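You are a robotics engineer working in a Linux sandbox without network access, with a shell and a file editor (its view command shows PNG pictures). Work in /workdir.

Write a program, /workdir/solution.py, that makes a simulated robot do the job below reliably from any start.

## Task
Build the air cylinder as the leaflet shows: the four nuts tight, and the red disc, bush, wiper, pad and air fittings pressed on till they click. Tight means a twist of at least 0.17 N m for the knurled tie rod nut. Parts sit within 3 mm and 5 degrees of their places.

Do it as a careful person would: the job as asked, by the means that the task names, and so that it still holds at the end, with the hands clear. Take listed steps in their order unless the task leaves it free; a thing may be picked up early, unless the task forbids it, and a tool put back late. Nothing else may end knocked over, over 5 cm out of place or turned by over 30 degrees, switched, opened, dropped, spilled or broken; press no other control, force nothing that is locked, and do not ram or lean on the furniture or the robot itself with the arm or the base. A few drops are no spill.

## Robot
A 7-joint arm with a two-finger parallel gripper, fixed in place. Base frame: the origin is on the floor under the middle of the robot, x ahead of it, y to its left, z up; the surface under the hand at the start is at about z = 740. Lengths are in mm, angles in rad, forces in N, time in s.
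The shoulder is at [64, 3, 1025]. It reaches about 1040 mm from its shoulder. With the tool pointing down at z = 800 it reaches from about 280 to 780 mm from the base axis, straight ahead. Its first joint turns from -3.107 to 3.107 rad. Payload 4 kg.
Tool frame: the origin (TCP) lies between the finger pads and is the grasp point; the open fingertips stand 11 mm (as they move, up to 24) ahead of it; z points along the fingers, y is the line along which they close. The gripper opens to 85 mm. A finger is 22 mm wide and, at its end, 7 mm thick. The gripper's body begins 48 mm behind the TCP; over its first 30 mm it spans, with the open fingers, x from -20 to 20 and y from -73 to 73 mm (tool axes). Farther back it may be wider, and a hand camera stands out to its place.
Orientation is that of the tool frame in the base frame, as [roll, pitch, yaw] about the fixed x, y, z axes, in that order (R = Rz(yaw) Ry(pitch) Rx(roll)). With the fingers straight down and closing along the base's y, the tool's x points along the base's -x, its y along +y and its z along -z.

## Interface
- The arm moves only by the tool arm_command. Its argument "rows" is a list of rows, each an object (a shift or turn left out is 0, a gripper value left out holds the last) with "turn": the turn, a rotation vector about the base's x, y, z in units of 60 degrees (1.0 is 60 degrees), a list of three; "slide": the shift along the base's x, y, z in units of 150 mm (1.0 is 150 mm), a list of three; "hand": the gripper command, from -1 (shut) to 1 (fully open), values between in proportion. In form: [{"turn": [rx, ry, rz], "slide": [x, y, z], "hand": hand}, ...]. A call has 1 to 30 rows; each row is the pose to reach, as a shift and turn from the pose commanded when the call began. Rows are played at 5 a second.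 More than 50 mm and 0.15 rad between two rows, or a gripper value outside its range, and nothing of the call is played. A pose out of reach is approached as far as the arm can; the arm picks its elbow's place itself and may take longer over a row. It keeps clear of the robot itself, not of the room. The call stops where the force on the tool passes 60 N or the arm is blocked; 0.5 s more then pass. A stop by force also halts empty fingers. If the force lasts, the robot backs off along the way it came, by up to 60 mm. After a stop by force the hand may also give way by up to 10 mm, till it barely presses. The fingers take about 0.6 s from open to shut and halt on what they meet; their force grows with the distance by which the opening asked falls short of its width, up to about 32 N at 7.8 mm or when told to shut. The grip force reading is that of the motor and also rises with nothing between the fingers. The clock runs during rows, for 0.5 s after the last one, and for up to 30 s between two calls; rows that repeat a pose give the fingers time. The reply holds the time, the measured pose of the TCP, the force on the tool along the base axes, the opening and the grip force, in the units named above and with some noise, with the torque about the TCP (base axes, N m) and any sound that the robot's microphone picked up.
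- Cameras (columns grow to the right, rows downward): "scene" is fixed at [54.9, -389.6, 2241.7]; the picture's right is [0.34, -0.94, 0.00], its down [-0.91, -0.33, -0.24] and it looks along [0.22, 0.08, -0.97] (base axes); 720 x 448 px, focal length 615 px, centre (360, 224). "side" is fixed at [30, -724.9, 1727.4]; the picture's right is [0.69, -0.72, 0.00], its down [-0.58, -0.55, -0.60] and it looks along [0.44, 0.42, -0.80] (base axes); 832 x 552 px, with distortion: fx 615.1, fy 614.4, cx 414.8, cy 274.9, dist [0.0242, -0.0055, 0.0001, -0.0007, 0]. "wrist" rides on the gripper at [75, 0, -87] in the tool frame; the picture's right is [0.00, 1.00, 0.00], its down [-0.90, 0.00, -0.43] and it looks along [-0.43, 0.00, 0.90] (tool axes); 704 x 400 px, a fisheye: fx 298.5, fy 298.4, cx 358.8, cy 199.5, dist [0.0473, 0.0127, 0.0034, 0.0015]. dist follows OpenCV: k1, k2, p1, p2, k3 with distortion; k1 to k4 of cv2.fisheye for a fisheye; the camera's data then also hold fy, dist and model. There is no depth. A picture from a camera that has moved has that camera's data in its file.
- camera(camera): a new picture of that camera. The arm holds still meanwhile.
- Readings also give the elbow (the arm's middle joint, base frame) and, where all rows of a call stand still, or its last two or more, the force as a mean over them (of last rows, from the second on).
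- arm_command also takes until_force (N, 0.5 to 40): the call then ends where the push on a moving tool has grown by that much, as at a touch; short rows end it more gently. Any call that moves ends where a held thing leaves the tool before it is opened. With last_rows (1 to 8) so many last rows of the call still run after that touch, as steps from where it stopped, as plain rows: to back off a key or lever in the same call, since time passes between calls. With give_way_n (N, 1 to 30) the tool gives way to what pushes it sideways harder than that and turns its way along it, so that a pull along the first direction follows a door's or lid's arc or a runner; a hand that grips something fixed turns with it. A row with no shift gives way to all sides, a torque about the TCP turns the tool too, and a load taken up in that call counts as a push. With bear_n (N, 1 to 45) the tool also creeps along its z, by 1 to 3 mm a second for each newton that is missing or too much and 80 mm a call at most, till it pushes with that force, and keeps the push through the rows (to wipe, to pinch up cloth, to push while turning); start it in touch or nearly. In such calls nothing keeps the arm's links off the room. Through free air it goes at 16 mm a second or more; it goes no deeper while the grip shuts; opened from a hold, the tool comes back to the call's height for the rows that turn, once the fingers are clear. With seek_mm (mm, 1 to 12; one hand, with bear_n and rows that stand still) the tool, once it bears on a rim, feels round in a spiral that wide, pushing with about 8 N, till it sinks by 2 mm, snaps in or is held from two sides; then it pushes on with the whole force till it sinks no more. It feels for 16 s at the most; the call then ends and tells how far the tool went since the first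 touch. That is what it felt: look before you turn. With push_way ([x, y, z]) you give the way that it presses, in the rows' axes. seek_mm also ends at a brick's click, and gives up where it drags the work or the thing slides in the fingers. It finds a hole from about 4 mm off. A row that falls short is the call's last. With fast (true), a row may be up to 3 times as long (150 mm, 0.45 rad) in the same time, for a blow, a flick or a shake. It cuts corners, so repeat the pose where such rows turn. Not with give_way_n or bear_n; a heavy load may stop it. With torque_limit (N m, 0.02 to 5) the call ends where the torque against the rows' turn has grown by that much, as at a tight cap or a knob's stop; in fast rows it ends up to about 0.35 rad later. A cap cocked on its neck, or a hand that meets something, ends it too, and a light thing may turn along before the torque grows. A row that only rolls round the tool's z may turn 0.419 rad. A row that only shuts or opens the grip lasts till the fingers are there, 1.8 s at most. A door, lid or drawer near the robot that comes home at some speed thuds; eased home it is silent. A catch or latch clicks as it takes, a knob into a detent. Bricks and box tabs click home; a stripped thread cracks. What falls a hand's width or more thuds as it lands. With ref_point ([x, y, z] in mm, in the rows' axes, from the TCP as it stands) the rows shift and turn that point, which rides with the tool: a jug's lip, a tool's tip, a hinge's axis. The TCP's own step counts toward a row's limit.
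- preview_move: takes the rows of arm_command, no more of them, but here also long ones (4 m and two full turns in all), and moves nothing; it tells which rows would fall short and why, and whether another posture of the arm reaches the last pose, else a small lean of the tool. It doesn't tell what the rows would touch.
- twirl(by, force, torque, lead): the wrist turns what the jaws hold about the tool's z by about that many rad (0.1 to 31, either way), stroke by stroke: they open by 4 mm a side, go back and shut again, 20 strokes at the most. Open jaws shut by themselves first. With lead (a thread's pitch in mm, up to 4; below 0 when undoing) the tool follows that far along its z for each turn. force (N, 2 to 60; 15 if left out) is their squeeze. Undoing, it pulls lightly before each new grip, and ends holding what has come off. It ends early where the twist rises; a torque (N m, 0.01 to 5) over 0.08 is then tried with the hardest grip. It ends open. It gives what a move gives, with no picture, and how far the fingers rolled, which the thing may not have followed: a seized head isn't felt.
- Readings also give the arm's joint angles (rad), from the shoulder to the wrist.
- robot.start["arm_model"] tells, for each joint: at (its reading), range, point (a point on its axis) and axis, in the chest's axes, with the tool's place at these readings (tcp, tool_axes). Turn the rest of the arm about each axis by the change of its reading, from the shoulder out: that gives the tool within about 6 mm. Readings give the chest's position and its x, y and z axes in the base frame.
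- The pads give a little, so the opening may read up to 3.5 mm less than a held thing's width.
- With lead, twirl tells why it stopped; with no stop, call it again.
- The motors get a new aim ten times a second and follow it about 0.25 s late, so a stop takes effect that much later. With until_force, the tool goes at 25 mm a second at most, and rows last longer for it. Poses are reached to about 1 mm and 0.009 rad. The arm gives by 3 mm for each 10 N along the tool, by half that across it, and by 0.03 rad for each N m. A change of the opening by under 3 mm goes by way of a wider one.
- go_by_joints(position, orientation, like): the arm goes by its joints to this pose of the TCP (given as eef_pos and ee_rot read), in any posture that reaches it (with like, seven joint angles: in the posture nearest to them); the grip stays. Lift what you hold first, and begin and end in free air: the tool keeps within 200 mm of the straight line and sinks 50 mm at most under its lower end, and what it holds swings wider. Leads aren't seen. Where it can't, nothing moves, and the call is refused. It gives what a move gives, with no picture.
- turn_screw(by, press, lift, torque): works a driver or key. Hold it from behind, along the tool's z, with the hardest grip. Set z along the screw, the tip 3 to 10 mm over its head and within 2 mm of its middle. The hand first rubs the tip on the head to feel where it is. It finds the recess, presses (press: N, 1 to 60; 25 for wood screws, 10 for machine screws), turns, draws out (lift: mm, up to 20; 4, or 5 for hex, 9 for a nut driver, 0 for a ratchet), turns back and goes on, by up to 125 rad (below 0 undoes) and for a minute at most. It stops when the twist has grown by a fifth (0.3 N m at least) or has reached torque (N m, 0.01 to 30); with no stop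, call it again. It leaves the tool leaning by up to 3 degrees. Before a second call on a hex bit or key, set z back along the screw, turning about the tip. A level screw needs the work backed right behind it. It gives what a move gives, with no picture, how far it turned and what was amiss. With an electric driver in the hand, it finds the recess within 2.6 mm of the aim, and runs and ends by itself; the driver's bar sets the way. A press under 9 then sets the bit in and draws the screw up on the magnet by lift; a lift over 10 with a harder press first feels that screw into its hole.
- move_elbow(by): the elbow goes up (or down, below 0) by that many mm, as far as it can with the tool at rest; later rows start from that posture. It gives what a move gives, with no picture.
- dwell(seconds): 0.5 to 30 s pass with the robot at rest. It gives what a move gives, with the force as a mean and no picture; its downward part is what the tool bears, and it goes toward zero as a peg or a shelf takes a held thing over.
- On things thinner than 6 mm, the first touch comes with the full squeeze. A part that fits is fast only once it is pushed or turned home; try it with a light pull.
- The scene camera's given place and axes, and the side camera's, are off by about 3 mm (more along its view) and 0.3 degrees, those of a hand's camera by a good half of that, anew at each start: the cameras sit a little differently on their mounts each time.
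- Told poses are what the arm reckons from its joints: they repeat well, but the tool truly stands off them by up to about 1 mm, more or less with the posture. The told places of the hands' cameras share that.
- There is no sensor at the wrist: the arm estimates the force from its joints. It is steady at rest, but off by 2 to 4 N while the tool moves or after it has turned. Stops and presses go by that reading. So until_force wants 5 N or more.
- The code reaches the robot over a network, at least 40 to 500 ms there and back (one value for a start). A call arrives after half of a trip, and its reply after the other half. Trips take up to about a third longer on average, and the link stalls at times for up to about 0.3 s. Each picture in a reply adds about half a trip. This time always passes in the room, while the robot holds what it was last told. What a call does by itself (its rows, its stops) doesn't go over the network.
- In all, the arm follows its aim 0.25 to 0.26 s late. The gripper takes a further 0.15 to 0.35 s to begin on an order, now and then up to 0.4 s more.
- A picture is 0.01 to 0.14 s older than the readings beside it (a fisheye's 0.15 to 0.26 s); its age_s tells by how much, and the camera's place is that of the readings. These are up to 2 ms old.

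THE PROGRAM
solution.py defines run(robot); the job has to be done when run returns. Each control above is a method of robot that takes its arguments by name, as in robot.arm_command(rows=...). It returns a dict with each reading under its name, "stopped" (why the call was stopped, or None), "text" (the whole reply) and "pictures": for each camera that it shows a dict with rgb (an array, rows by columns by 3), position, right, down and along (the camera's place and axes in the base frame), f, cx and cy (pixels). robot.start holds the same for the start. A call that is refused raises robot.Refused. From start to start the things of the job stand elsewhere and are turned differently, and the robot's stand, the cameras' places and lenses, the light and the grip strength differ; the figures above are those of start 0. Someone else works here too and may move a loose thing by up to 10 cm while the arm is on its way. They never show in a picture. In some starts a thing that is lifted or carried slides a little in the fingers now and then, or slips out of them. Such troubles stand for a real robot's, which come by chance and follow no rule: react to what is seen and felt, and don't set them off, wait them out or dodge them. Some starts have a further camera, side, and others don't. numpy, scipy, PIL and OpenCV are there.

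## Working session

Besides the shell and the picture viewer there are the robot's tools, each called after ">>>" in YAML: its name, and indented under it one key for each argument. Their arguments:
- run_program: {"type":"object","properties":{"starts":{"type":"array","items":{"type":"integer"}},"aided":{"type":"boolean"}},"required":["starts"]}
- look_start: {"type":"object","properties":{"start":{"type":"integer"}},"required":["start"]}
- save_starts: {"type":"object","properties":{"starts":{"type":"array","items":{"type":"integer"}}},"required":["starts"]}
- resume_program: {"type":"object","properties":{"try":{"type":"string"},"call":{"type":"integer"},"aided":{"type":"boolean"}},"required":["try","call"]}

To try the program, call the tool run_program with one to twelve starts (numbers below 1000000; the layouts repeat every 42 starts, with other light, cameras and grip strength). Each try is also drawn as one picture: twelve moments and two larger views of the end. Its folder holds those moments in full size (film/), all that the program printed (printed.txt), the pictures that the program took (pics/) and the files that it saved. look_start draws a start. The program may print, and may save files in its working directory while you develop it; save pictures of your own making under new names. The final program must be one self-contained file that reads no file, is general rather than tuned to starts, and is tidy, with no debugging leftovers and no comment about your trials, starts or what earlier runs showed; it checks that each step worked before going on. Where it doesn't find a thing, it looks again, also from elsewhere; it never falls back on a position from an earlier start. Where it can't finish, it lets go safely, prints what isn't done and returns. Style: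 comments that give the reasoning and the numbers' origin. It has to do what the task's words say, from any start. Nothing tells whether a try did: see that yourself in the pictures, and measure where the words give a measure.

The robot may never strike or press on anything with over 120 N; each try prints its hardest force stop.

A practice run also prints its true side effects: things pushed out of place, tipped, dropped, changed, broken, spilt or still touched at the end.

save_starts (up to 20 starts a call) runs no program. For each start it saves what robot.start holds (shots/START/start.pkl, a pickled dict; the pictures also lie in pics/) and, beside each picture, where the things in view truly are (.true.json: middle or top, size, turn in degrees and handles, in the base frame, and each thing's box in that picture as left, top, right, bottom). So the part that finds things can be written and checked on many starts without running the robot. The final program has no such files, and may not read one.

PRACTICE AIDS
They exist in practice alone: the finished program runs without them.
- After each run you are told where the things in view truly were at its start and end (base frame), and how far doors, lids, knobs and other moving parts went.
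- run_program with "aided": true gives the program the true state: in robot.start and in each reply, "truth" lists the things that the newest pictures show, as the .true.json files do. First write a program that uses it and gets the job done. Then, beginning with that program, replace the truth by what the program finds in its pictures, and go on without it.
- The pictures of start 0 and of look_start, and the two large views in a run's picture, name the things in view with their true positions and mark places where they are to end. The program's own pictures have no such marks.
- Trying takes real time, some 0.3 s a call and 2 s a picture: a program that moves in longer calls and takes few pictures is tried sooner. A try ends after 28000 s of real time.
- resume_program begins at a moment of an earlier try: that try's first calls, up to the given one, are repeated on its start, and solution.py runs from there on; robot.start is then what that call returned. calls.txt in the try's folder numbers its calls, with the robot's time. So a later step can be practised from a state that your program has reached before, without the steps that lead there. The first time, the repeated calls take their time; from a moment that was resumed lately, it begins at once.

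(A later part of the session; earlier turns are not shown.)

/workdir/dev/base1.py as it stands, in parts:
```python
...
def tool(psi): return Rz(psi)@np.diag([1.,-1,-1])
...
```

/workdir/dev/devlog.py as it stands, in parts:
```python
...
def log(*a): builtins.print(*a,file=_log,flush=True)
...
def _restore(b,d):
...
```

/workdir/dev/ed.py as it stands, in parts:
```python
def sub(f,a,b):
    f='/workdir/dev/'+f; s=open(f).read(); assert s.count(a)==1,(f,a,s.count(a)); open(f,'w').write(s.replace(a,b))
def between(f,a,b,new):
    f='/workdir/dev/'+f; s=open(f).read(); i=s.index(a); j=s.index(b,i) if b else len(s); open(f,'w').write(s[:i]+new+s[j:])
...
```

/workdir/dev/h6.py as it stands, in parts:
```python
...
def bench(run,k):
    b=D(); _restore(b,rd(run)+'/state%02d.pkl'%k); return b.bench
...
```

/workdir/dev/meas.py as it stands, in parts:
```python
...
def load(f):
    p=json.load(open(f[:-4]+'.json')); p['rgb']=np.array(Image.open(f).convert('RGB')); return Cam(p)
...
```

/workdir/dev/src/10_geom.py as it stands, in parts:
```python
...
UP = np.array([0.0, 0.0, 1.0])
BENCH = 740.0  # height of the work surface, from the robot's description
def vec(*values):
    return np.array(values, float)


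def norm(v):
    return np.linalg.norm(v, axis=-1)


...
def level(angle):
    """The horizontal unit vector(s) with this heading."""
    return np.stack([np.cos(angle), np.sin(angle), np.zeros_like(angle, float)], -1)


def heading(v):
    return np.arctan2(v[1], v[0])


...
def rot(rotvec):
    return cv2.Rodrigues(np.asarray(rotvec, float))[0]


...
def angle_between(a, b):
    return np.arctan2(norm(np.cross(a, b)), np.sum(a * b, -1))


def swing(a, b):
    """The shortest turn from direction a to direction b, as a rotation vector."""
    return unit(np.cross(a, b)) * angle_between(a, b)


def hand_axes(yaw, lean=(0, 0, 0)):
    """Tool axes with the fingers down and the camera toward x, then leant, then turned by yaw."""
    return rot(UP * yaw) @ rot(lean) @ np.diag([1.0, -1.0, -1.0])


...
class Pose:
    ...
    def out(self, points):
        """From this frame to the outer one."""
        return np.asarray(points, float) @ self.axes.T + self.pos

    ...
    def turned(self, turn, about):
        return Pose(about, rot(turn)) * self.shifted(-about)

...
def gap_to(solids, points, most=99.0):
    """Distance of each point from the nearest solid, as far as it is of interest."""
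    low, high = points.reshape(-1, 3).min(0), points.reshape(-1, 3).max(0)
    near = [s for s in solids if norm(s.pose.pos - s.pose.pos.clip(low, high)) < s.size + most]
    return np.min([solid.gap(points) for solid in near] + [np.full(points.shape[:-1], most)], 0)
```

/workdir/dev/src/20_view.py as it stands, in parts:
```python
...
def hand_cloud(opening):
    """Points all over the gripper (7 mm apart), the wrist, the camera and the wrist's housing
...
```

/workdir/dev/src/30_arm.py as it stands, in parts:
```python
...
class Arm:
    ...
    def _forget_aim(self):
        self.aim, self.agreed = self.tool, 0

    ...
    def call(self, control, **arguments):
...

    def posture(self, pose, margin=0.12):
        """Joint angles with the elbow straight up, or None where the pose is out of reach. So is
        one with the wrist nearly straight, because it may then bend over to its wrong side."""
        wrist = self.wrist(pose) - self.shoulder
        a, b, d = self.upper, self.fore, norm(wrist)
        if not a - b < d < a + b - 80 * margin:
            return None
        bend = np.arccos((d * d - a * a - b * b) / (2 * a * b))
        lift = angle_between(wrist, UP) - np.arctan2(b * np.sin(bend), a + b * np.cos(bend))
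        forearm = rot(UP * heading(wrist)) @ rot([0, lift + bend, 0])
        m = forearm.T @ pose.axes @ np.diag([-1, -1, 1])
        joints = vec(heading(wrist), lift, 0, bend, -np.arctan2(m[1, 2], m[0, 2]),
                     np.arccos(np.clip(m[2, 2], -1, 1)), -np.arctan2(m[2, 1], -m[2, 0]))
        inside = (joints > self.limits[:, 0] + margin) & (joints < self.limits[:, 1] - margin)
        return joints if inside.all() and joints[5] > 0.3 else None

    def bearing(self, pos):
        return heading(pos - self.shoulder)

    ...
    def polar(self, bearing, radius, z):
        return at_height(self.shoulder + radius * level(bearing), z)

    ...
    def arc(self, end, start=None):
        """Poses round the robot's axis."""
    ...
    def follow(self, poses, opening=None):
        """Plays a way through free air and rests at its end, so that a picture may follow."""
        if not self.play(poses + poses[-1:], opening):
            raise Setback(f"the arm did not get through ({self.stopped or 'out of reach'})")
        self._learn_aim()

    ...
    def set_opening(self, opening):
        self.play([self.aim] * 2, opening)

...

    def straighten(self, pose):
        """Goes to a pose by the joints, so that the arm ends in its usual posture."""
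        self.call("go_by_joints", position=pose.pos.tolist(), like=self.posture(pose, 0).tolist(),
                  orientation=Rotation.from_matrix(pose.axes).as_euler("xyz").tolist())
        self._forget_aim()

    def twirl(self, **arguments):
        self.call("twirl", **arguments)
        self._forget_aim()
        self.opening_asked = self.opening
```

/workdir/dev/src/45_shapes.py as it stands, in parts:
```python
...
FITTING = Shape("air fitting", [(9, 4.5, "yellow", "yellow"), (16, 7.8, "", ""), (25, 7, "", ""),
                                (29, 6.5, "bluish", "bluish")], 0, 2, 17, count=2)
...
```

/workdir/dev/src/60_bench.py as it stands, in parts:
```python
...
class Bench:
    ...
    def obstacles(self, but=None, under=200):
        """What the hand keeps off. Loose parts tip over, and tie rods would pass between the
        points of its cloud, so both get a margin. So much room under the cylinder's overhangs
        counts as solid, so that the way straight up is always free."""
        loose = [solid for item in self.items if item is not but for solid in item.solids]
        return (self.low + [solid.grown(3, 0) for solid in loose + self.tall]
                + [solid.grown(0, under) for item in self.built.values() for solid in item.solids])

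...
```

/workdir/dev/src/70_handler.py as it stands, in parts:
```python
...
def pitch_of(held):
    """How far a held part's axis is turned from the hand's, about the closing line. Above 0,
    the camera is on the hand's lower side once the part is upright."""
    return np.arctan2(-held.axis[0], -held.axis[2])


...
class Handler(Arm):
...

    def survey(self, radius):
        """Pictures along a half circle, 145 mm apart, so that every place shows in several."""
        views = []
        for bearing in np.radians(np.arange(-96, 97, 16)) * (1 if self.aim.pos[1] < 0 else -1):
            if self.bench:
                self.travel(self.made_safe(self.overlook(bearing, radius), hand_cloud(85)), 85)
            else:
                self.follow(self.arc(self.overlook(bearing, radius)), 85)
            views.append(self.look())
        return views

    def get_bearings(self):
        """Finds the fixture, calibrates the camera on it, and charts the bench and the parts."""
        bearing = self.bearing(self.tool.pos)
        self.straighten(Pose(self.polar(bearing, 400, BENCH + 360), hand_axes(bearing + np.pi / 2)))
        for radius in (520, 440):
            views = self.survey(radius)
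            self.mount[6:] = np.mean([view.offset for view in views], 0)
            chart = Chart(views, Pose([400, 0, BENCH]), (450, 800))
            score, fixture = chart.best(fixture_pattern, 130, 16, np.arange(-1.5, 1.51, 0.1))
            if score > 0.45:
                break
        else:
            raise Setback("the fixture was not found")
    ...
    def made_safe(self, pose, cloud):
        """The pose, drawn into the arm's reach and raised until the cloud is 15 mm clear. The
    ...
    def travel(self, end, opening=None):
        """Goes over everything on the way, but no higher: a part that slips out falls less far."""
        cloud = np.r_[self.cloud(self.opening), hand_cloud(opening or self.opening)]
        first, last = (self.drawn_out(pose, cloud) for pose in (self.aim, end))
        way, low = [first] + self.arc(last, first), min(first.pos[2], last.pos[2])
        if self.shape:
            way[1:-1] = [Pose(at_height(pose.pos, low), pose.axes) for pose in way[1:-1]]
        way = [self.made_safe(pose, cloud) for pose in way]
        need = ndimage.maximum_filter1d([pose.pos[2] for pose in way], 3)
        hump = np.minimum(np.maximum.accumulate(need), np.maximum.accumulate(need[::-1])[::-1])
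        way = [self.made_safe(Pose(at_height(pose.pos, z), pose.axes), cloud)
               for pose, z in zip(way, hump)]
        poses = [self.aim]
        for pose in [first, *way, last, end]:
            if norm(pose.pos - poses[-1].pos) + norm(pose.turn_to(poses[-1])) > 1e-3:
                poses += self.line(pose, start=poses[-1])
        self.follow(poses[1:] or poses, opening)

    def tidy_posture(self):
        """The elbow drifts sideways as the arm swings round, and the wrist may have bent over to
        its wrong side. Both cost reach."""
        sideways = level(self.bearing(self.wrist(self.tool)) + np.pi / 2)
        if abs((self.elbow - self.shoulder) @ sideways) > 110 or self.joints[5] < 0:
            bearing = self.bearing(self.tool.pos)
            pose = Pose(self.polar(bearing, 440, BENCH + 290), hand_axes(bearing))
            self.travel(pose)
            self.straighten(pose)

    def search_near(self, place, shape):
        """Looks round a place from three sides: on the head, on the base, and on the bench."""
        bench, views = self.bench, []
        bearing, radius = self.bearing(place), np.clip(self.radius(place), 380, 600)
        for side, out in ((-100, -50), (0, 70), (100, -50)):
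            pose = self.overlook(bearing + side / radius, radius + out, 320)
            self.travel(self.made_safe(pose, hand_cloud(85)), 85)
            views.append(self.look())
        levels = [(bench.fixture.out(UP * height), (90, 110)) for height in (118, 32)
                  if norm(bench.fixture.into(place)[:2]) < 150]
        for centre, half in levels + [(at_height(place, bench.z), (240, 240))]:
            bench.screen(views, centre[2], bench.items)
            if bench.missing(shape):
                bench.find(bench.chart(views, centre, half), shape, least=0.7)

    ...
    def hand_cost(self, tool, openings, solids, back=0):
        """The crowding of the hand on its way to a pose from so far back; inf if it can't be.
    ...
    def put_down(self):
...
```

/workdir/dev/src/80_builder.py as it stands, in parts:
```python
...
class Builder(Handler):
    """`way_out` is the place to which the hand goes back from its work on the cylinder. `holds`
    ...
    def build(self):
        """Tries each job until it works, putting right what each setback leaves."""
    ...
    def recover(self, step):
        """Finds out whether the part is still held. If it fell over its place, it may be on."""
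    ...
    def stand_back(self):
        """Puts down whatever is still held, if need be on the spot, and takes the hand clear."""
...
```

```bash
cd /workdir/dev; cat > x12.py <<'E'
def run(robot):
    b=Builder(robot); b.opening_asked=0
    def J(t): log(t,np.round(b.joints,2),b.tool.pos.round(),b.elbow.round(),round(_time.time()-_T0))
    def tr(t,p):
        try: b.straighten(p); J('OK '+t); return True
        except Setback as e: J('REFUSED '+t); return False
    def go(p):
        try: b.follow(b.arc(p))
        except Setback as e: log(e)
    J('start'); p0=b.tool
    go(Pose([400,-30,785],p0.axes)); b.set_opening(30); go(Pose([400,-30,900],p0.axes)); go(p0)
    tr('empty',p0)
E
./mk x12.py; grep -n "def put_down" -A62 src/70_handler.py
```

```text
434:    def put_down(self):
435-        place = self.free_place()
436-        self.travel(place.shifted(UP * 35))
437-        self.touch(place.shifted(-UP * 6))
438-        shape = self.shape
439-        rest = self.bench.nearest_rest(shape, self.tool * self.held)
440-        self.bench.items.append(Item(shape, rest, []))
441-        self.let_go()
442-        self.move(self.aim.backed(shape.height - shape.tips + 15), 25)
443-
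444-    def let_go(self):
445-        self.set_opening(self.shape.width + PLAY - 2)
446-        self.shape = self.held = None
447-
448-
449-def squeezed(shape, held):
450-    """A part's pose in the hand once the flat pads have centred and squared it. A round part's
451-    y is laid along the closing line."""
452-    point = held.out(UP * (shape.tips + shape.grip[1]) / 2)
453-    held = held.turned(swing(held.axis, held.axis * [1, 0, 1]), point).shifted([0, -point[1], 0])
454-    if (shape.flat or shape is BARREL) and held.axis[2] > 0:  # these fit either way up
455-        held = held.turned(vec(0, np.pi, 0), held.out(UP * shape.height / 2))
456-    if shape.round:
457-        held.axes = rot([0, np.arctan2(held.axis[0], held.axis[2]), 0])
458-    return held
459-
460-
```

>>> resume_program:
  try: "runs/044_start23"
  call: 541

```text
start 23: the program ran to its end; ended at 1397 s after 5 calls; force stops 0; side effects: none; picture: runs/050_start23/film.png
truly, at the start (base frame, mm): barrel seal middle [630.0, 41.0, 742.0], turned -103.0 degrees; piston rod middle [402.0, -276.0, 808.0], turned 46.0 degrees; piston seal middle [587.0, 155.0, 751.0], turned -87.0 degrees; sensor ring middle [663.0, 186.0, 743.0], turned -79.0 degrees; cushion ring middle [467.0, 167.0, 751.0], turned -59.0 degrees; cylinder barrel middle [384.0, -1.0, 772.0], turned -32.0 degrees; cylinder head middle [546.0, -447.0, 758.0], turned 88.0 degrees; retaining disc middle [474.0, 82.0, 752.0], turned -86.0 degrees; knurled tie rod nut middle [531.0, -228.0, 751.0], turned 156.0 degrees; knurled tie rod nut middle [318.0, -188.0, 751.0], turned 149.0 degrees; knurled tie rod nut middle [630.0, -202.0, 751.0], turned 75.0 degrees; knurled tie rod nut middle [599.0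, -300.0, 751.0], turned 30.0 degrees; rod bush middle [378.0, -410.0, 752.0], turned 165.0 degrees; rod wiper ring middle [414.0, 251.0, 744.0], turned -101.0 degrees; pressure pad middle [356.0, 112.0, 752.0], turned -161.0 degrees; air fitting middle [628.0, -65.0, 747.0], turned 171.0 degrees
truly, at the end (base frame, mm): barrel seal middle [510.0, -100.0, 774.0], turned -133.0 degrees; cylinder barrel middle [510.0, -99.0, 808.0], turned -34.0 degrees; cylinder head middle [510.0, -115.0, 852.0], turned -90.0 degrees; knurled tie rod nut middle [540.0, -70.0, 869.0], turned 117.0 degrees; knurled tie rod nut middle [540.0, -130.0, 869.0], turned 143.0 degrees; knurled tie rod nut middle [480.0, -130.0, 869.0], turned 75.0 degrees; knurled tie rod nut middle [480.0, -70.0, 869.0], turned 24.0 degrees; rod bush middle [510.0, -100.0, 866.0], turned -180.0 degrees; rod wiper ring middle [510.0, -100.0, 882.0], turned -103.0 degrees; pressure pad middle [510.0, -100.0, 903.0], turned -162.0 degrees; air fitting middle [376.0, -48.0, 747.0], turned 94.0 degrees; air fitting middle [510.0, -158.0, 863.0], turned -125.0 degrees; air cylinder leaflet middle [804.0, -96.0, 873.0], turned -84.0 degrees
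```

```bash
cd /workdir; cut -c1-230 runs/050_start23/log.txt
```

```text
start [-0.71  0.93 -1.72  1.48 -2.21 -1.75  2.3 ] [ 500.   10. 1030.] [ 305. -228. 1280.] 8
  #1 8  [399.3, -30.1, 784.9] y0.02 l-0.00 -0.00 F [-1.8, 2.3, -0.1] o 14.0 30.7 el -294 q5-7 -1.8 -1.3 1.9 t 1375.6  
  #2 2  [399.4, -30.0, 784.9] y0.02 l-0.00 0.00 F [-1.1, 2.6, -0.6] o 29.5 0.0 el -294 q5-7 -1.8 -1.3 1.9 t 1377.2  
  #3 4  [400.3, -30.1, 899.9] y0.03 l0.00 0.01 F [-2.2, 2.6, -0.1] o 29.5 0.1 el -287 q5-7 -2.1 -1.5 2.1 t 1378.9  
  #4 6  [500.2, 9.7, 1030.4] y0.03 l0.00 0.01 F [-0.8, 1.6, 0.0] o 29.5 0.0 el -231 q5-7 -2.2 -1.7 2.3 t 1381.0  
  #5 go_by_joints  [500.3, 10.4, 1030.7] y0.03 l-0.00 0.00 F [-0.7, 2.9, 0.1] o 29.5 0.0 el -5 q5-7 -0.0 1.3 0.0 t 1397.0  
OK empty [ 0.02  0.34  0.    1.5  -0.    1.31  0.01] [ 500.   10. 1031.] [ 198.   -2. 1422.] 31
```

```bash
cd /workdir/dev; grep -n "def axis" -A3 src/10_geom.py; grep -n "def turned" -A4 src/10_geom.py; python - <<'E'
from ed import *
between(A,'    def posture(self, pose, margin=0.12):','    def bearing(self, pos):','''    def usual_joints(self, pose):
        """Joint angles with the elbow straight up."""
        wrist = self.wrist(pose) - self.shoulder
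        a, b, d = self.upper, self.fore, norm(wrist)
        bend = np.arccos(np.clip((d * d - a * a - b * b) / (2 * a * b), -1, 1))
        lift = angle_between(wrist, UP) - np.arctan2(b * np.sin(bend), a + b * np.cos(bend))
        forearm = rot(UP * heading(wrist)) @ rot([0, lift + bend, 0])
        m = forearm.T @ pose.axes @ np.diag([-1, -1, 1])
        return vec(heading(wrist), lift, 0, bend, -np.arctan2(m[1, 2], m[0, 2]),
                   np.arccos(np.clip(m[2, 2], -1, 1)), -np.arctan2(m[2, 1], -m[2, 0]))

    def posture(self, pose, margin=0.12):
        """The usual joint angles, or None where the pose is out of reach. So is one with the
        wrist nearly straight, because it may then bend over to its wrong side."""
        joints = self.usual_joints(pose)
        near = norm(self.wrist(pose) - self.shoulder) < self.upper + self.fore - 80 * margin
        inside = (joints > self.limits[:, 0] + margin) & (joints < self.limits[:, 1] - margin)
        return joints if near and inside.all() and joints[5] > 0.3 else None

    def eased(self, way):
        """A leaning hand that swings through the outward direction takes the wrist through
        straight. Where that threatens, the hand leans less in the middle of its way."""
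        steps = np.arange(len(way))
        middle = np.minimum(np.minimum(steps, steps[::-1]) / 4, 1)
        for share in (0, 0.35, 0.7, 1):
            poses = [pose.turned(swing(pose.axis, -UP) * share * part, pose.pos)
                     for pose, part in zip(way, middle)]
            roll, bend = np.array([self.usual_joints(pose)[4:6] for pose in poses]).T
            if np.maximum(bend * np.cos(roll), abs(bend * np.sin(roll))).min() > 0.35:
                break
        return poses

''')
between(A,'    def straighten(self, pose):','    def twirl(self','''    def straighten(self, pose):
        """Goes to a pose by the joints, so that the arm ends in its usual posture. False where
        the robot finds no way; the work can go on all the same, with less reach."""
        try:
            self.call("go_by_joints", position=pose.pos.tolist(),
                      orientation=Rotation.from_matrix(pose.axes).as_euler("xyz").tolist(),
                      like=self.usual_joints(pose).tolist())
        except Setback:
            log('NOTE straighten refused')  # DEV
            return False
        self._forget_aim()
        return True

''')
sub(H,'''        bearing = self.bearing(self.tool.pos)
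        self.straighten(Pose(self.polar(bearing, 400, BENCH + 360), hand_axes(bearing + np.pi / 2)))
''','''        if not self.straighten(self.aloft(400, 360, np.pi / 2)):
            self.follow(self.arc(self.aloft(440, 360, 0)))
            self.straighten(self.aim)
''')
between(H,'    def tidy_posture(self):','    def search_near(self','''    def tidy_posture(self):
        """The elbow drifts sideways as the arm swings round, and the wrist may have bent over to
        its wrong side. Both cost reach. Turning the wrist back takes a wider swing than the robot
        will make with a load."""
        sideways = level(self.bearing(self.wrist(self.tool)) + np.pi / 2)
        if abs((self.elbow - self.shoulder) @ sideways) > 110 or self.joints[5] < 0:
            self.travel(self.aloft(440, 290, 0))
            if not self.straighten(self.aim) and self.shape:
                self.put_down()

''')
sub(H,'''    def survey(self, radius):''','''    def aloft(self, radius, height, yaw):
        """A pose in free air near by. Beyond a bearing of 1.2 the elbow nears the camera's mast."""
        bearing = np.clip(self.bearing(self.tool.pos), -1.2, 1.2)
        return Pose(self.polar(bearing, radius, BENCH + height), hand_axes(bearing + yaw))

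    def survey(self, radius):''')
sub(U,'''        bearing = self.bearing(self.tool.pos)
        self.travel(Pose(self.polar(bearing, 400, BENCH + 340), hand_axes(bearing)), 85)
''','''        self.travel(self.aloft(400, 340, 0), 85)
''')
E
cat ed.py; sed -n 66,105p src/30_arm.py | grep -n "def "; grep -n "def free_place" -A42 src/70_handler.py; cat x8.py | head -20
```

```text
132:    def axis(self):
133-        return self.axes[:, 2]
134-
135-
121:    def turned(self, turn, about):
122-        return Pose(about, rot(turn)) * self.shifted(-about)
123-
124-    def turn_to(self, other):
125-        return rotvec_of(other.axes @ self.axes.T)
def sub(f,a,b):
    f='/workdir/dev/'+f; s=open(f).read(); assert s.count(a)==1,(f,a,s.count(a)); open(f,'w').write(s.replace(a,b))
def between(f,a,b,new):
    f='/workdir/dev/'+f; s=open(f).read(); i=s.index(a); j=s.index(b,i) if b else len(s); open(f,'w').write(s[:i]+new+s[j:])
G,V,A,S,C,F,B,H,U=['src/'+n+'.py' for n in '10_geom 20_view 30_arm 45_shapes 50_chart 55_fixture 60_bench 70_handler 80_builder'.split()]
7:    def usual_joints(self, pose):
18:    def posture(self, pose, margin=0.12):
26:    def eased(self, way):
39:    def bearing(self, pos):
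405:    def free_place(self):
406-        """A tool pose that has the held part on free mat, within easy reach and away from the
407-        bench's edge. A part that is laid down lies crosswise, as suits a leaning grip."""
408-        bench, shape, solids = self.bench, self.shape, self.bench.obstacles()
409-        spots = bench.fixture.out([(x, y, 0) for x in range(-240, 400, 20)
410-                                   for y in range(-600, 600, 20)])
411-        room = np.minimum(gap_to(solids, spots + 4 * UP), gap_to(bench.tall, spots + 90 * UP) - 20)
412-        easy = 120 * np.cos(pitch_of(self.held)) ** 2  # a leaning hand has a narrower reach
413-        cost = (np.maximum(0, shape.radius + 50 - room) + 0.08 * norm(spots - self.tool.pos)
414-                + np.maximum(0, abs(self.radius(spots) - 470) - easy)
415-                + 30 * ~bench.open_mat(spots, 130)
416-                + 1e3 * ~bench.open_mat(spots, 50 + shape.radius))
417-        load = self.held.out(shape.cloud)
418-        best = np.inf, None
419-        for way_cost, lean in self.ways_down():
420-            for k in np.argsort(cost)[:120:6] if way_cost < best[0] else []:
421-                for yaw in np.arange(12) * np.pi / 6:
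422-                    axes = hand_axes(yaw, [0, lean, 0])
423-                    part = shape.resting(spots[k], axes @ self.held.axis)
424-                    tool = Pose(part.pos - axes @ self.held.pos, axes)
425-                    tips = tool.out([(x, 0, tip_ahead(shape.width)) for x in (-11, 11)])
426-                    tool = tool.shifted(UP * max(0, bench.z - tips[:, 2].min()))
427-                    total = (way_cost + 0.05 * cost[k] + 0.3 * norm(self.aim.turn_to(tool))
428-                             + 3 * abs(part.axis @ level(self.bearing(spots[k]))))
429-                    if total < best[0]:
430-                        total += self.hand_cost(tool, [shape.width + PLAY], solids, 60)
431-                        total += crowding(gap_to(solids, tool.out(load)).min() - 15)
432-                    if total < best[0] and abs(part.axis[2]) < 0.8:
433-                        total += self.regrip_cost(bench.nearest_rest(shape, part), solids)
434-                    if total < best[0]:
435-                        best = total, tool
436-        if best[1] is None:
437-            raise Defeat(f"there is no room to put the {shape.name} down")
438-        return best[1]
439-
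440-    def put_down(self):
441-        place = self.free_place()
442-        self.travel(place.shifted(UP * 35))
443-        self.touch(place.shifted(-UP * 6))
444-        shape = self.shape
445-        rest = self.bench.nearest_rest(shape, self.tool * self.held)
446-        self.bench.items.append(Item(shape, rest, []))
447-        self.let_go()
def run(robot):
    B=Builder(robot); _restore(B,'/workdir/runs/035_start23/state22.pkl'); s=OUTSIDE[0]; CUR[0]=s
    def T(tag):
        r=B.call('camera',camera='wrist')
        log('NOTE',tag,B.snaps,B.pops,[(t['name'],t['centre'][2]) for t in r['truth'] if 'bush' in t['name'] or 'wiper' in t['name']])
    T('start')
    p=B.bench.fixture*Pose(UP*(s.seat+s.shape.tips+tip_ahead(28)+1.5),hand_axes(np.pi/2))
    B.travel(p.backed(40),40); B.settle(p.backed(40)); B.touch(p); B.set_opening(14); T('gripped')
    B.touch(p.backed(-6),8,2); T('pushed')
    if B.snaps<4:
        B.move(p.backed(45),10); T('lifted'); B.move(p.backed(20),10); B.settle(p.backed(20)); B.touch(p.backed(3),6,3); T('lowered'); B.touch(p.backed(-8),12,2); T('pushed')
    B.set_opening(40); B.move(p.backed(40)); T('end')
```

```bash
cd /workdir/dev; python - <<'E'
from ed import *
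sub(H,'''        way = [self.made_safe(pose, cloud) for pose in way]
''','''        way = [self.made_safe(pose, cloud) for pose in self.eased(way)]
''')
E
cat > x12.py <<'E'
def run(robot):
    b=Builder(robot); _restore(b,'/workdir/runs/044_start23/state24.pkl'); b.opening_asked=0
    b.bench.items=[]; b.shape=FITTING; b.held=Pose([3.94,0,36.85],rot([0,np.pi+0.576,0])); b.picked_at=vec(530,20,747)
    log('pitch',pitch_of(b.held)); CUR[0]=b.jobs[0][1]
    try: b.recover(b.jobs[0][1])
    except Setback as e: log('SETBACK',e)
    b.build(); b.stand_back()
E
./mk x12.py
```

```text
(no output)
```

>>> resume_program:
  try: "runs/044_start23"
  call: 541
  aided: true

```text
start 23: the program ran to its end; ended at 1454 s after 33 calls; force stops 0; side effects: none; picture: runs/051_start23/film.png
truly, at the start (base frame, mm): barrel seal middle [630.0, 41.0, 742.0], turned -103.0 degrees; piston rod middle [402.0, -276.0, 808.0], turned 46.0 degrees; piston seal middle [587.0, 155.0, 751.0], turned -87.0 degrees; sensor ring middle [663.0, 186.0, 743.0], turned -79.0 degrees; cushion ring middle [467.0, 167.0, 751.0], turned -59.0 degrees; cylinder barrel middle [384.0, -1.0, 772.0], turned -32.0 degrees; cylinder head middle [546.0, -447.0, 758.0], turned 88.0 degrees; retaining disc middle [474.0, 82.0, 752.0], turned -86.0 degrees; knurled tie rod nut middle [531.0, -228.0, 751.0], turned 156.0 degrees; knurled tie rod nut middle [318.0, -188.0, 751.0], turned 149.0 degrees; knurled tie rod nut middle [630.0, -202.0, 751.0], turned 75.0 degrees; knurled tie rod nut middle [599.0, -300.0, 751.0], turned 30.0 degrees; rod bush middle [378.0, -410.0, 752.0], turned 165.0 degrees; rod wiper ring middle [414.0, 251.0, 744.0], turned -101.0 degrees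; pressure pad middle [356.0, 112.0, 752.0], turned -161.0 degrees; air fitting middle [628.0, -65.0, 747.0], turned 171.0 degrees
truly, at the end (base frame, mm): barrel seal middle [510.0, -100.0, 774.0], turned -133.0 degrees; cylinder barrel middle [510.0, -99.0, 808.0], turned -34.0 degrees; cylinder head middle [510.0, -115.0, 852.0], turned -90.0 degrees; knurled tie rod nut middle [540.0, -70.0, 869.0], turned 117.0 degrees; knurled tie rod nut middle [540.0, -130.0, 869.0], turned 143.0 degrees; knurled tie rod nut middle [480.0, -130.0, 869.0], turned 75.0 degrees; knurled tie rod nut middle [480.0, -70.0, 869.0], turned 24.0 degrees; rod bush middle [510.0, -100.0, 866.0], turned -180.0 degrees; rod wiper ring middle [510.0, -100.0, 882.0], turned -103.0 degrees; pressure pad middle [510.0, -100.0, 903.0], turned -162.0 degrees; air fitting middle [510.0, -42.0, 778.0], turned 150.0 degrees; air fitting middle [510.0, -158.0, 863.0], turned -125.0 degrees; air cylinder leaflet middle [804.0, -96.0, 873.0], turned -84.0 degrees
```

```bash
cd /workdir; sed 's/F \[[^]]*\]//' runs/051_start23/log.txt | grep -v "pic$\|TRUTH" | cut -c1-150 | head -70
```

```text
pitch 0.5759999999999998
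  #1 2  [500.3, 9.9, 1030.2] y0.03 l-0.00 0.01  o 14.0 30.4 el -233 q5-7 -2.2 -1.7 2.3 t 1374.4  
  #2 3  [499.5, 9.4, 1029.8] y0.02 l-0.00 -0.00  o 14.0 30.6 el -234 q5-7 -2.2 -1.7 2.3 t 1375.9  
NOTE straighten refused
  #3 14  [406.3, 220.9, 808.1] y-0.00 l-0.00 0.57  o 14.0 31.0 el -226 q5-7 -2.3 -1.6 2.0 t 1380.3  
  #4 9 until=6 [406.4, 220.5, 774.0] y-0.00 l0.00 0.58  o 14.0 30.7 el -224 q5-7 -2.3 -1.6 2.0 t 1383.1 stopped in row 9: the force on the tool change
  #5 2  [406.5, 220.5, 774.0] y-0.00 l0.00 0.58  o 23.5 0.0 el -224 q5-7 -2.3 -1.6 2.0 t 1384.5  
  #6 3  [421.1, 221.2, 796.6] y-0.00 l0.00 0.58  o 23.5 0.1 el -217 q5-7 -2.3 -1.6 2.0 t 1386.0  
JOB 24 fit air fitting after call 6 real 25
  #7 11  [435.7, 229.0, 1030.6] y0.55 l0.00 -0.01  o 23.5 0.0 el -234 q5-7 -2.2 -1.7 2.3 t 1389.2  
  #8 go_by_joints  [435.8, 229.2, 1030.4] y0.55 l-0.00 -0.00  o 23.5 0.0 el -6 q5-7 0.0 1.3 -0.0 t 1404.2  
  #9 18  [406.1, 195.5, 829.0] y2.17 l0.01 -0.44  o 25.5 0.0 el -86 q5-7 -0.2 0.8 2.0 t 1408.9  
  recheck air fitting 1 [389.18 220.66 754.57] moved [-0.36  0.12 -0.  ] tilt 0.0 s 0.97 False
   find air fitting 1.39/0.97@389,220,14,0
  #11 9  [371.2, 251.8, 873.4] y2.09 l-0.00 0.36  o 25.5 0.1 el -5 q5-7 0.4 1.0 0.9 t 1412.9  
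  recheck air fitting 2 [389.21 220.46 754.58] moved [ 0.1  -0.2   0.01] tilt 0.0 s 0.92 False
  #13 15 until=10 [384.1, 228.8, 807.8] y2.10 l0.00 0.37  o 25.5 0.0 el 4 q5-7 0.5 0.8 0.9 t 1417.9  
  recheck air fitting 3 [389.29 220.32 754.59] moved [ 0.07 -0.14  0.01] tilt 0.0 s 0.92 False
  #15 6 until=6 [388.7, 221.3, 783.1] y2.10 l-0.00 0.37  o 25.5 0.1 el 8 q5-7 0.5 0.7 0.8 t 1421.2  
  #16 2  [388.9, 221.3, 783.6] y2.10 l-0.00 0.37  o 14.0 31.0 el 7 q5-7 0.5 0.7 0.8 t 1423.1  
HELD air fitting [14.76 -0.   40.94] pitch 0.370
  #17 4  [383.8, 230.9, 811.8] y2.10 l-0.00 0.37  o 14.0 30.4 el 2 q5-7 0.5 0.8 0.9 t 1424.8  
  #18 11  [509.5, -16.1, 854.0] y1.58 l-0.00 0.37  o 14.0 30.7 el 22 q5-7 0.4 0.9 1.2 t 1428.2  
  hold air fitting | [ 0.1 -0.1  0. ] 0.00 s=0.92 | [0.6 0.  0.7] -0.00 s=0.59 | [-0.1 -0.3  0.6] 0.01 s=0.62 
  #20 2  [509.7, -15.1, 850.8] y1.58 l0.00 0.37  o 14.0 30.6 el 22 q5-7 0.4 0.9 1.2 t 1430.2  
  #21 9 until=6 [510.1, -40.8, 818.6] y1.58 l0.00 0.37  o 14.0 30.6 el 27 q5-7 0.4 0.7 1.2 t 1432.9  
  #22 2  [509.7, -40.6, 820.2] y1.58 l0.00 0.37  o 14.0 30.6 el 27 q5-7 0.4 0.8 1.2 t 1434.1  
  #23 2  [510.1, -40.5, 818.7] y1.58 l0.00 0.37  o 14.0 30.5 el 27 q5-7 0.4 0.7 1.2 t 1435.4  
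  #24 4 until=6 [509.8, -40.8, 809.2] y1.58 l0.00 0.37  o 14.0 31.2 el 28 q5-7 0.4 0.7 1.1 t 1437.0  
  foot 25.6 [ 0.5  -0.38]
  #25 2  [509.8, -40.8, 809.4] y1.57 l0.00 0.37  o 23.5 0.1 el 28 q5-7 0.4 0.7 1.1 t 1438.7  
  #26 4  [509.9, -15.1, 853.8] y1.57 l-0.00 0.37  o 23.5 0.1 el 21 q5-7 0.4 0.9 1.1 t 1440.4  
  #27 3  [510.0, -21.8, 859.7] y1.58 l-0.01 0.40  o 0.0 24.6 el 23 q5-7 0.4 0.9 1.1 t 1441.9  
  #28 9 until=6 [509.7, -39.5, 822.4] y1.58 l-0.01 0.40  o 0.0 25.3 el 31 q5-7 0.4 0.8 1.1 t 1444.6  
  #29 5 until=8 [510.5, -39.0, 818.2] y1.58 l-0.01 0.40  o 0.0 21.2 el 31 q5-7 0.4 0.8 1.1 t 1446.6 stopped in row 5: the force on the tool changed by
  pressed 8 [ 0.45  0.11 -0.29]
  #30 1  [509.3, -39.2, 822.0] y1.57 l0.01 0.40  o 0.0 24.6 el 30 q5-7 0.4 0.8 1.1 t 1447.7  
  #31 3  [509.6, -21.8, 860.1] y1.57 l0.01 0.40  o 0.0 25.4 el 25 q5-7 0.4 0.9 1.1 t 1449.1  
  #32 17  [459.0, -19.6, 1080.6] y-0.05 l-0.00 0.00  o 85.2 0.0 el 23 q5-7 -0.1 1.4 0.1 t 1453.7  
```

```bash
cd /workdir/dev; cat > x13.py <<'E'
def run(robot):
    b=Builder(robot); b.get_bearings(); rng=np.random.default_rng(1)
    seq=[((510,-157,1000),1.57,0),((641,-90,828),1.46,-.45),((633,-66,865),-.15,0),((529,25,802),1.57,0),((535,9,853),1.66,-.45),((528,120,820),-1.55,-1),((510,-10,854),1.57,.55)]
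    poses=[Pose(p,hand_axes(y,(0,l,0))) for p,y,l in seq]
    while len(poses)<47:
        p=Pose(b.polar(rng.uniform(-.8,.6),rng.uniform(330,700),rng.uniform(810,880)),hand_axes(rng.uniform(-3,3),(0,rng.choice([-1,-.7,-.45,0,.37,.6]),0)))
        if b.hand_cost(p,[30],b.bench.obstacles(),60)<3 and gap_to(b.bench.obstacles(),p.out(hand_cloud(30))).min()>15: poses.append(p)
    for k,p in enumerate(poses):
        if k>6 and k%4==0: b.tidy_posture()
        try: b.travel(p,30)
        except Setback as e: log('SETBACK',e); b.tidy_posture()
        if b.joints[5]<0: log('FLIP',k,b.usual_joints(poses[k-1])[4:6],b.usual_joints(p)[4:6]); b.tidy_posture()
E
./mk x13.py; grep -n "def hand_cost" -A22 src/70_handler.py
```

```text
189:    def hand_cost(self, tool, openings, solids, back=0):
190-        """The crowding of the hand on its way to a pose from so far back; inf if it can't be.
191-        The fingertips may come right down to the bench, the rest of the hand should not."""
192-        cloud = np.concatenate([hand_cloud(opening) for opening in openings])
193-        heights = tool.out(cloud)[:, 2] - self.bench.z
194-        if heights.min() < -1 or any(self.posture(tool.backed(b)) is None for b in (0, back)):
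195-            return np.inf
196-        gap = min(heights[cloud[:, 2] < -10].min() - 3,
197-                  gap_to(solids, self.links(tool)).min() - LINK - 10)
198-        for distance in range(0, back + 1, 10):
199-            if crowding(gap) < np.inf:
200-                gap = min(gap, gap_to(solids, tool.backed(distance).out(cloud), 8).min())
201-        return crowding(gap)
202-
203-    def raising(self, item, tool):
204-        """Tool poses that stand the lying rod up while its heavy foot stays on the bench."""
205-        foot, turn, poses = item.pose.out(UP * 16), swing(item.pose.axis, UP), []
206-        for share in np.linspace(0, 1, 20)[1:]:
207-            rod = item.pose.turned(turn * share, foot)
208-            lift = self.bench.floor(foot)[2] + 4 * share - rod.pos[2] - ROD.lowest(rod.axis)
209-            poses.append(tool.turned(turn * share, foot).shifted(UP * lift))
210-        return poses
211-
```

>>> run_program:
  starts: [23]
  aided: true

```text
start 23: the program ran to its end; ended at 422 s after 109 calls; force stops 0; side effects: none; picture: runs/052_start23/film.png
truly, at the start (base frame, mm): barrel seal middle [630.0, 41.0, 742.0], turned -103.0 degrees; piston rod middle [402.0, -276.0, 808.0], turned 46.0 degrees; piston seal middle [587.0, 155.0, 751.0], turned -87.0 degrees; sensor ring middle [663.0, 186.0, 743.0], turned -79.0 degrees; cushion ring middle [467.0, 167.0, 751.0], turned -59.0 degrees; cylinder barrel middle [384.0, -1.0, 772.0], turned -32.0 degrees; cylinder head middle [546.0, -447.0, 758.0], turned 88.0 degrees; retaining disc middle [474.0, 82.0, 752.0], turned -86.0 degrees; knurled tie rod nut middle [531.0, -228.0, 751.0], turned 156.0 degrees; knurled tie rod nut middle [318.0, -188.0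, 751.0], turned 149.0 degrees; knurled tie rod nut middle [630.0, -202.0, 751.0], turned 75.0 degrees; knurled tie rod nut middle [599.0, -300.0, 751.0], turned 30.0 degrees; rod bush middle [378.0, -410.0, 752.0], turned 165.0 degrees; rod wiper ring middle [414.0, 251.0, 744.0], turned -101.0 degrees; pressure pad middle [356.0, 112.0, 752.0], turned -161.0 degrees; air fitting middle [628.0, -65.0, 747.0], turned 171.0 degrees
truly, at the end (base frame, mm): barrel seal middle [630.0, 41.0, 742.0], turned -103.0 degrees; piston rod middle [402.0, -276.0, 808.0], turned 46.0 degrees; piston seal middle [659.0, 93.0, 744.0], turned -82.0 degrees; sensor ring middle [663.0, 186.0, 743.0], turned -79.0 degrees; cushion ring middle [467.0, 167.0, 751.0], turned -59.0 degrees; cylinder barrel middle [384.0, -1.0, 772.0], turned -32.0 degrees; cylinder head middle [546.0, -447.0, 758.0], turned 88.0 degrees; retaining disc middle [474.0, 82.0, 752.0], turned -86.0 degrees; knurled tie rod nut middle [531.0, -228.0, 751.0], turned 156.0 degrees; knurled tie rod nut middle [318.0, -188.0, 751.0], turned 149.0 degrees; knurled tie rod nut middle [630.0, -202.0, 751.0], turned 75.0 degrees; knurled tie rod nut middle [599.0, -300.0, 751.0], turned 30.0 degrees; rod bush middle [378.0, -410.0, 752.0], turned 165.0 degrees; rod wiper ring middle [414.0, 251.0, 744.0], turned -101.0 degrees; pressure pad middle [356.0, 112.0, 752.0], turned -161.0 degrees; air fitting middle [628.0, -65.0, 747.0], turned 171.0 degrees
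```

```bash
cd /workdir; sed 's/F \[[^]]*\]//' runs/052_start23/log.txt | grep -B3 "FLIP\|SETBACK\|NOTE" | cut -c1-190 | head -50
```

```text
  #93 29  [465.0, 189.9, 811.2] y1.96 l-0.00 0.37  o 30.0 0.1 el -126 q5-7 0.9 1.1 0.6 t 349.2  
  #94 30  [625.8, -332.4, 857.9] y-0.60 l0.00 0.01  o 30.0 0.1 el -39 q5-7 0.2 1.3 -0.2 t 356.9  
  #95 10  [597.7, -426.1, 863.2] y-0.97 l0.01 -1.00  o 30.0 0.1 el 180 q5-7 0.2 -0.4 -1.0 t 359.9  
FLIP 37 [0.48 0.84] [2.41 0.62]
--
  #103 26  [397.6, -100.3, 854.9] y-2.72 l0.00 -0.45  o 30.0 0.1 el 71 q5-7 -0.0 1.1 -2.5 t 395.5  
  #104 30  [634.9, 132.1, 828.9] y0.18 l0.01 0.00  o 30.0 0.1 el -59 q5-7 0.3 1.1 -0.2 t 403.3  
  #105 12  [663.8, 205.5, 823.0] y0.76 l0.00 -1.00  o 30.0 0.1 el -103 q5-7 0.7 -0.6 0.1 t 406.7  
FLIP 44 [0.24 1.15] [-2.28  0.79]
```

```bash
cd /workdir/dev; ./fin /tmp/fin.py; ./mk
```

```text
2223 lines 112959 bytes
```

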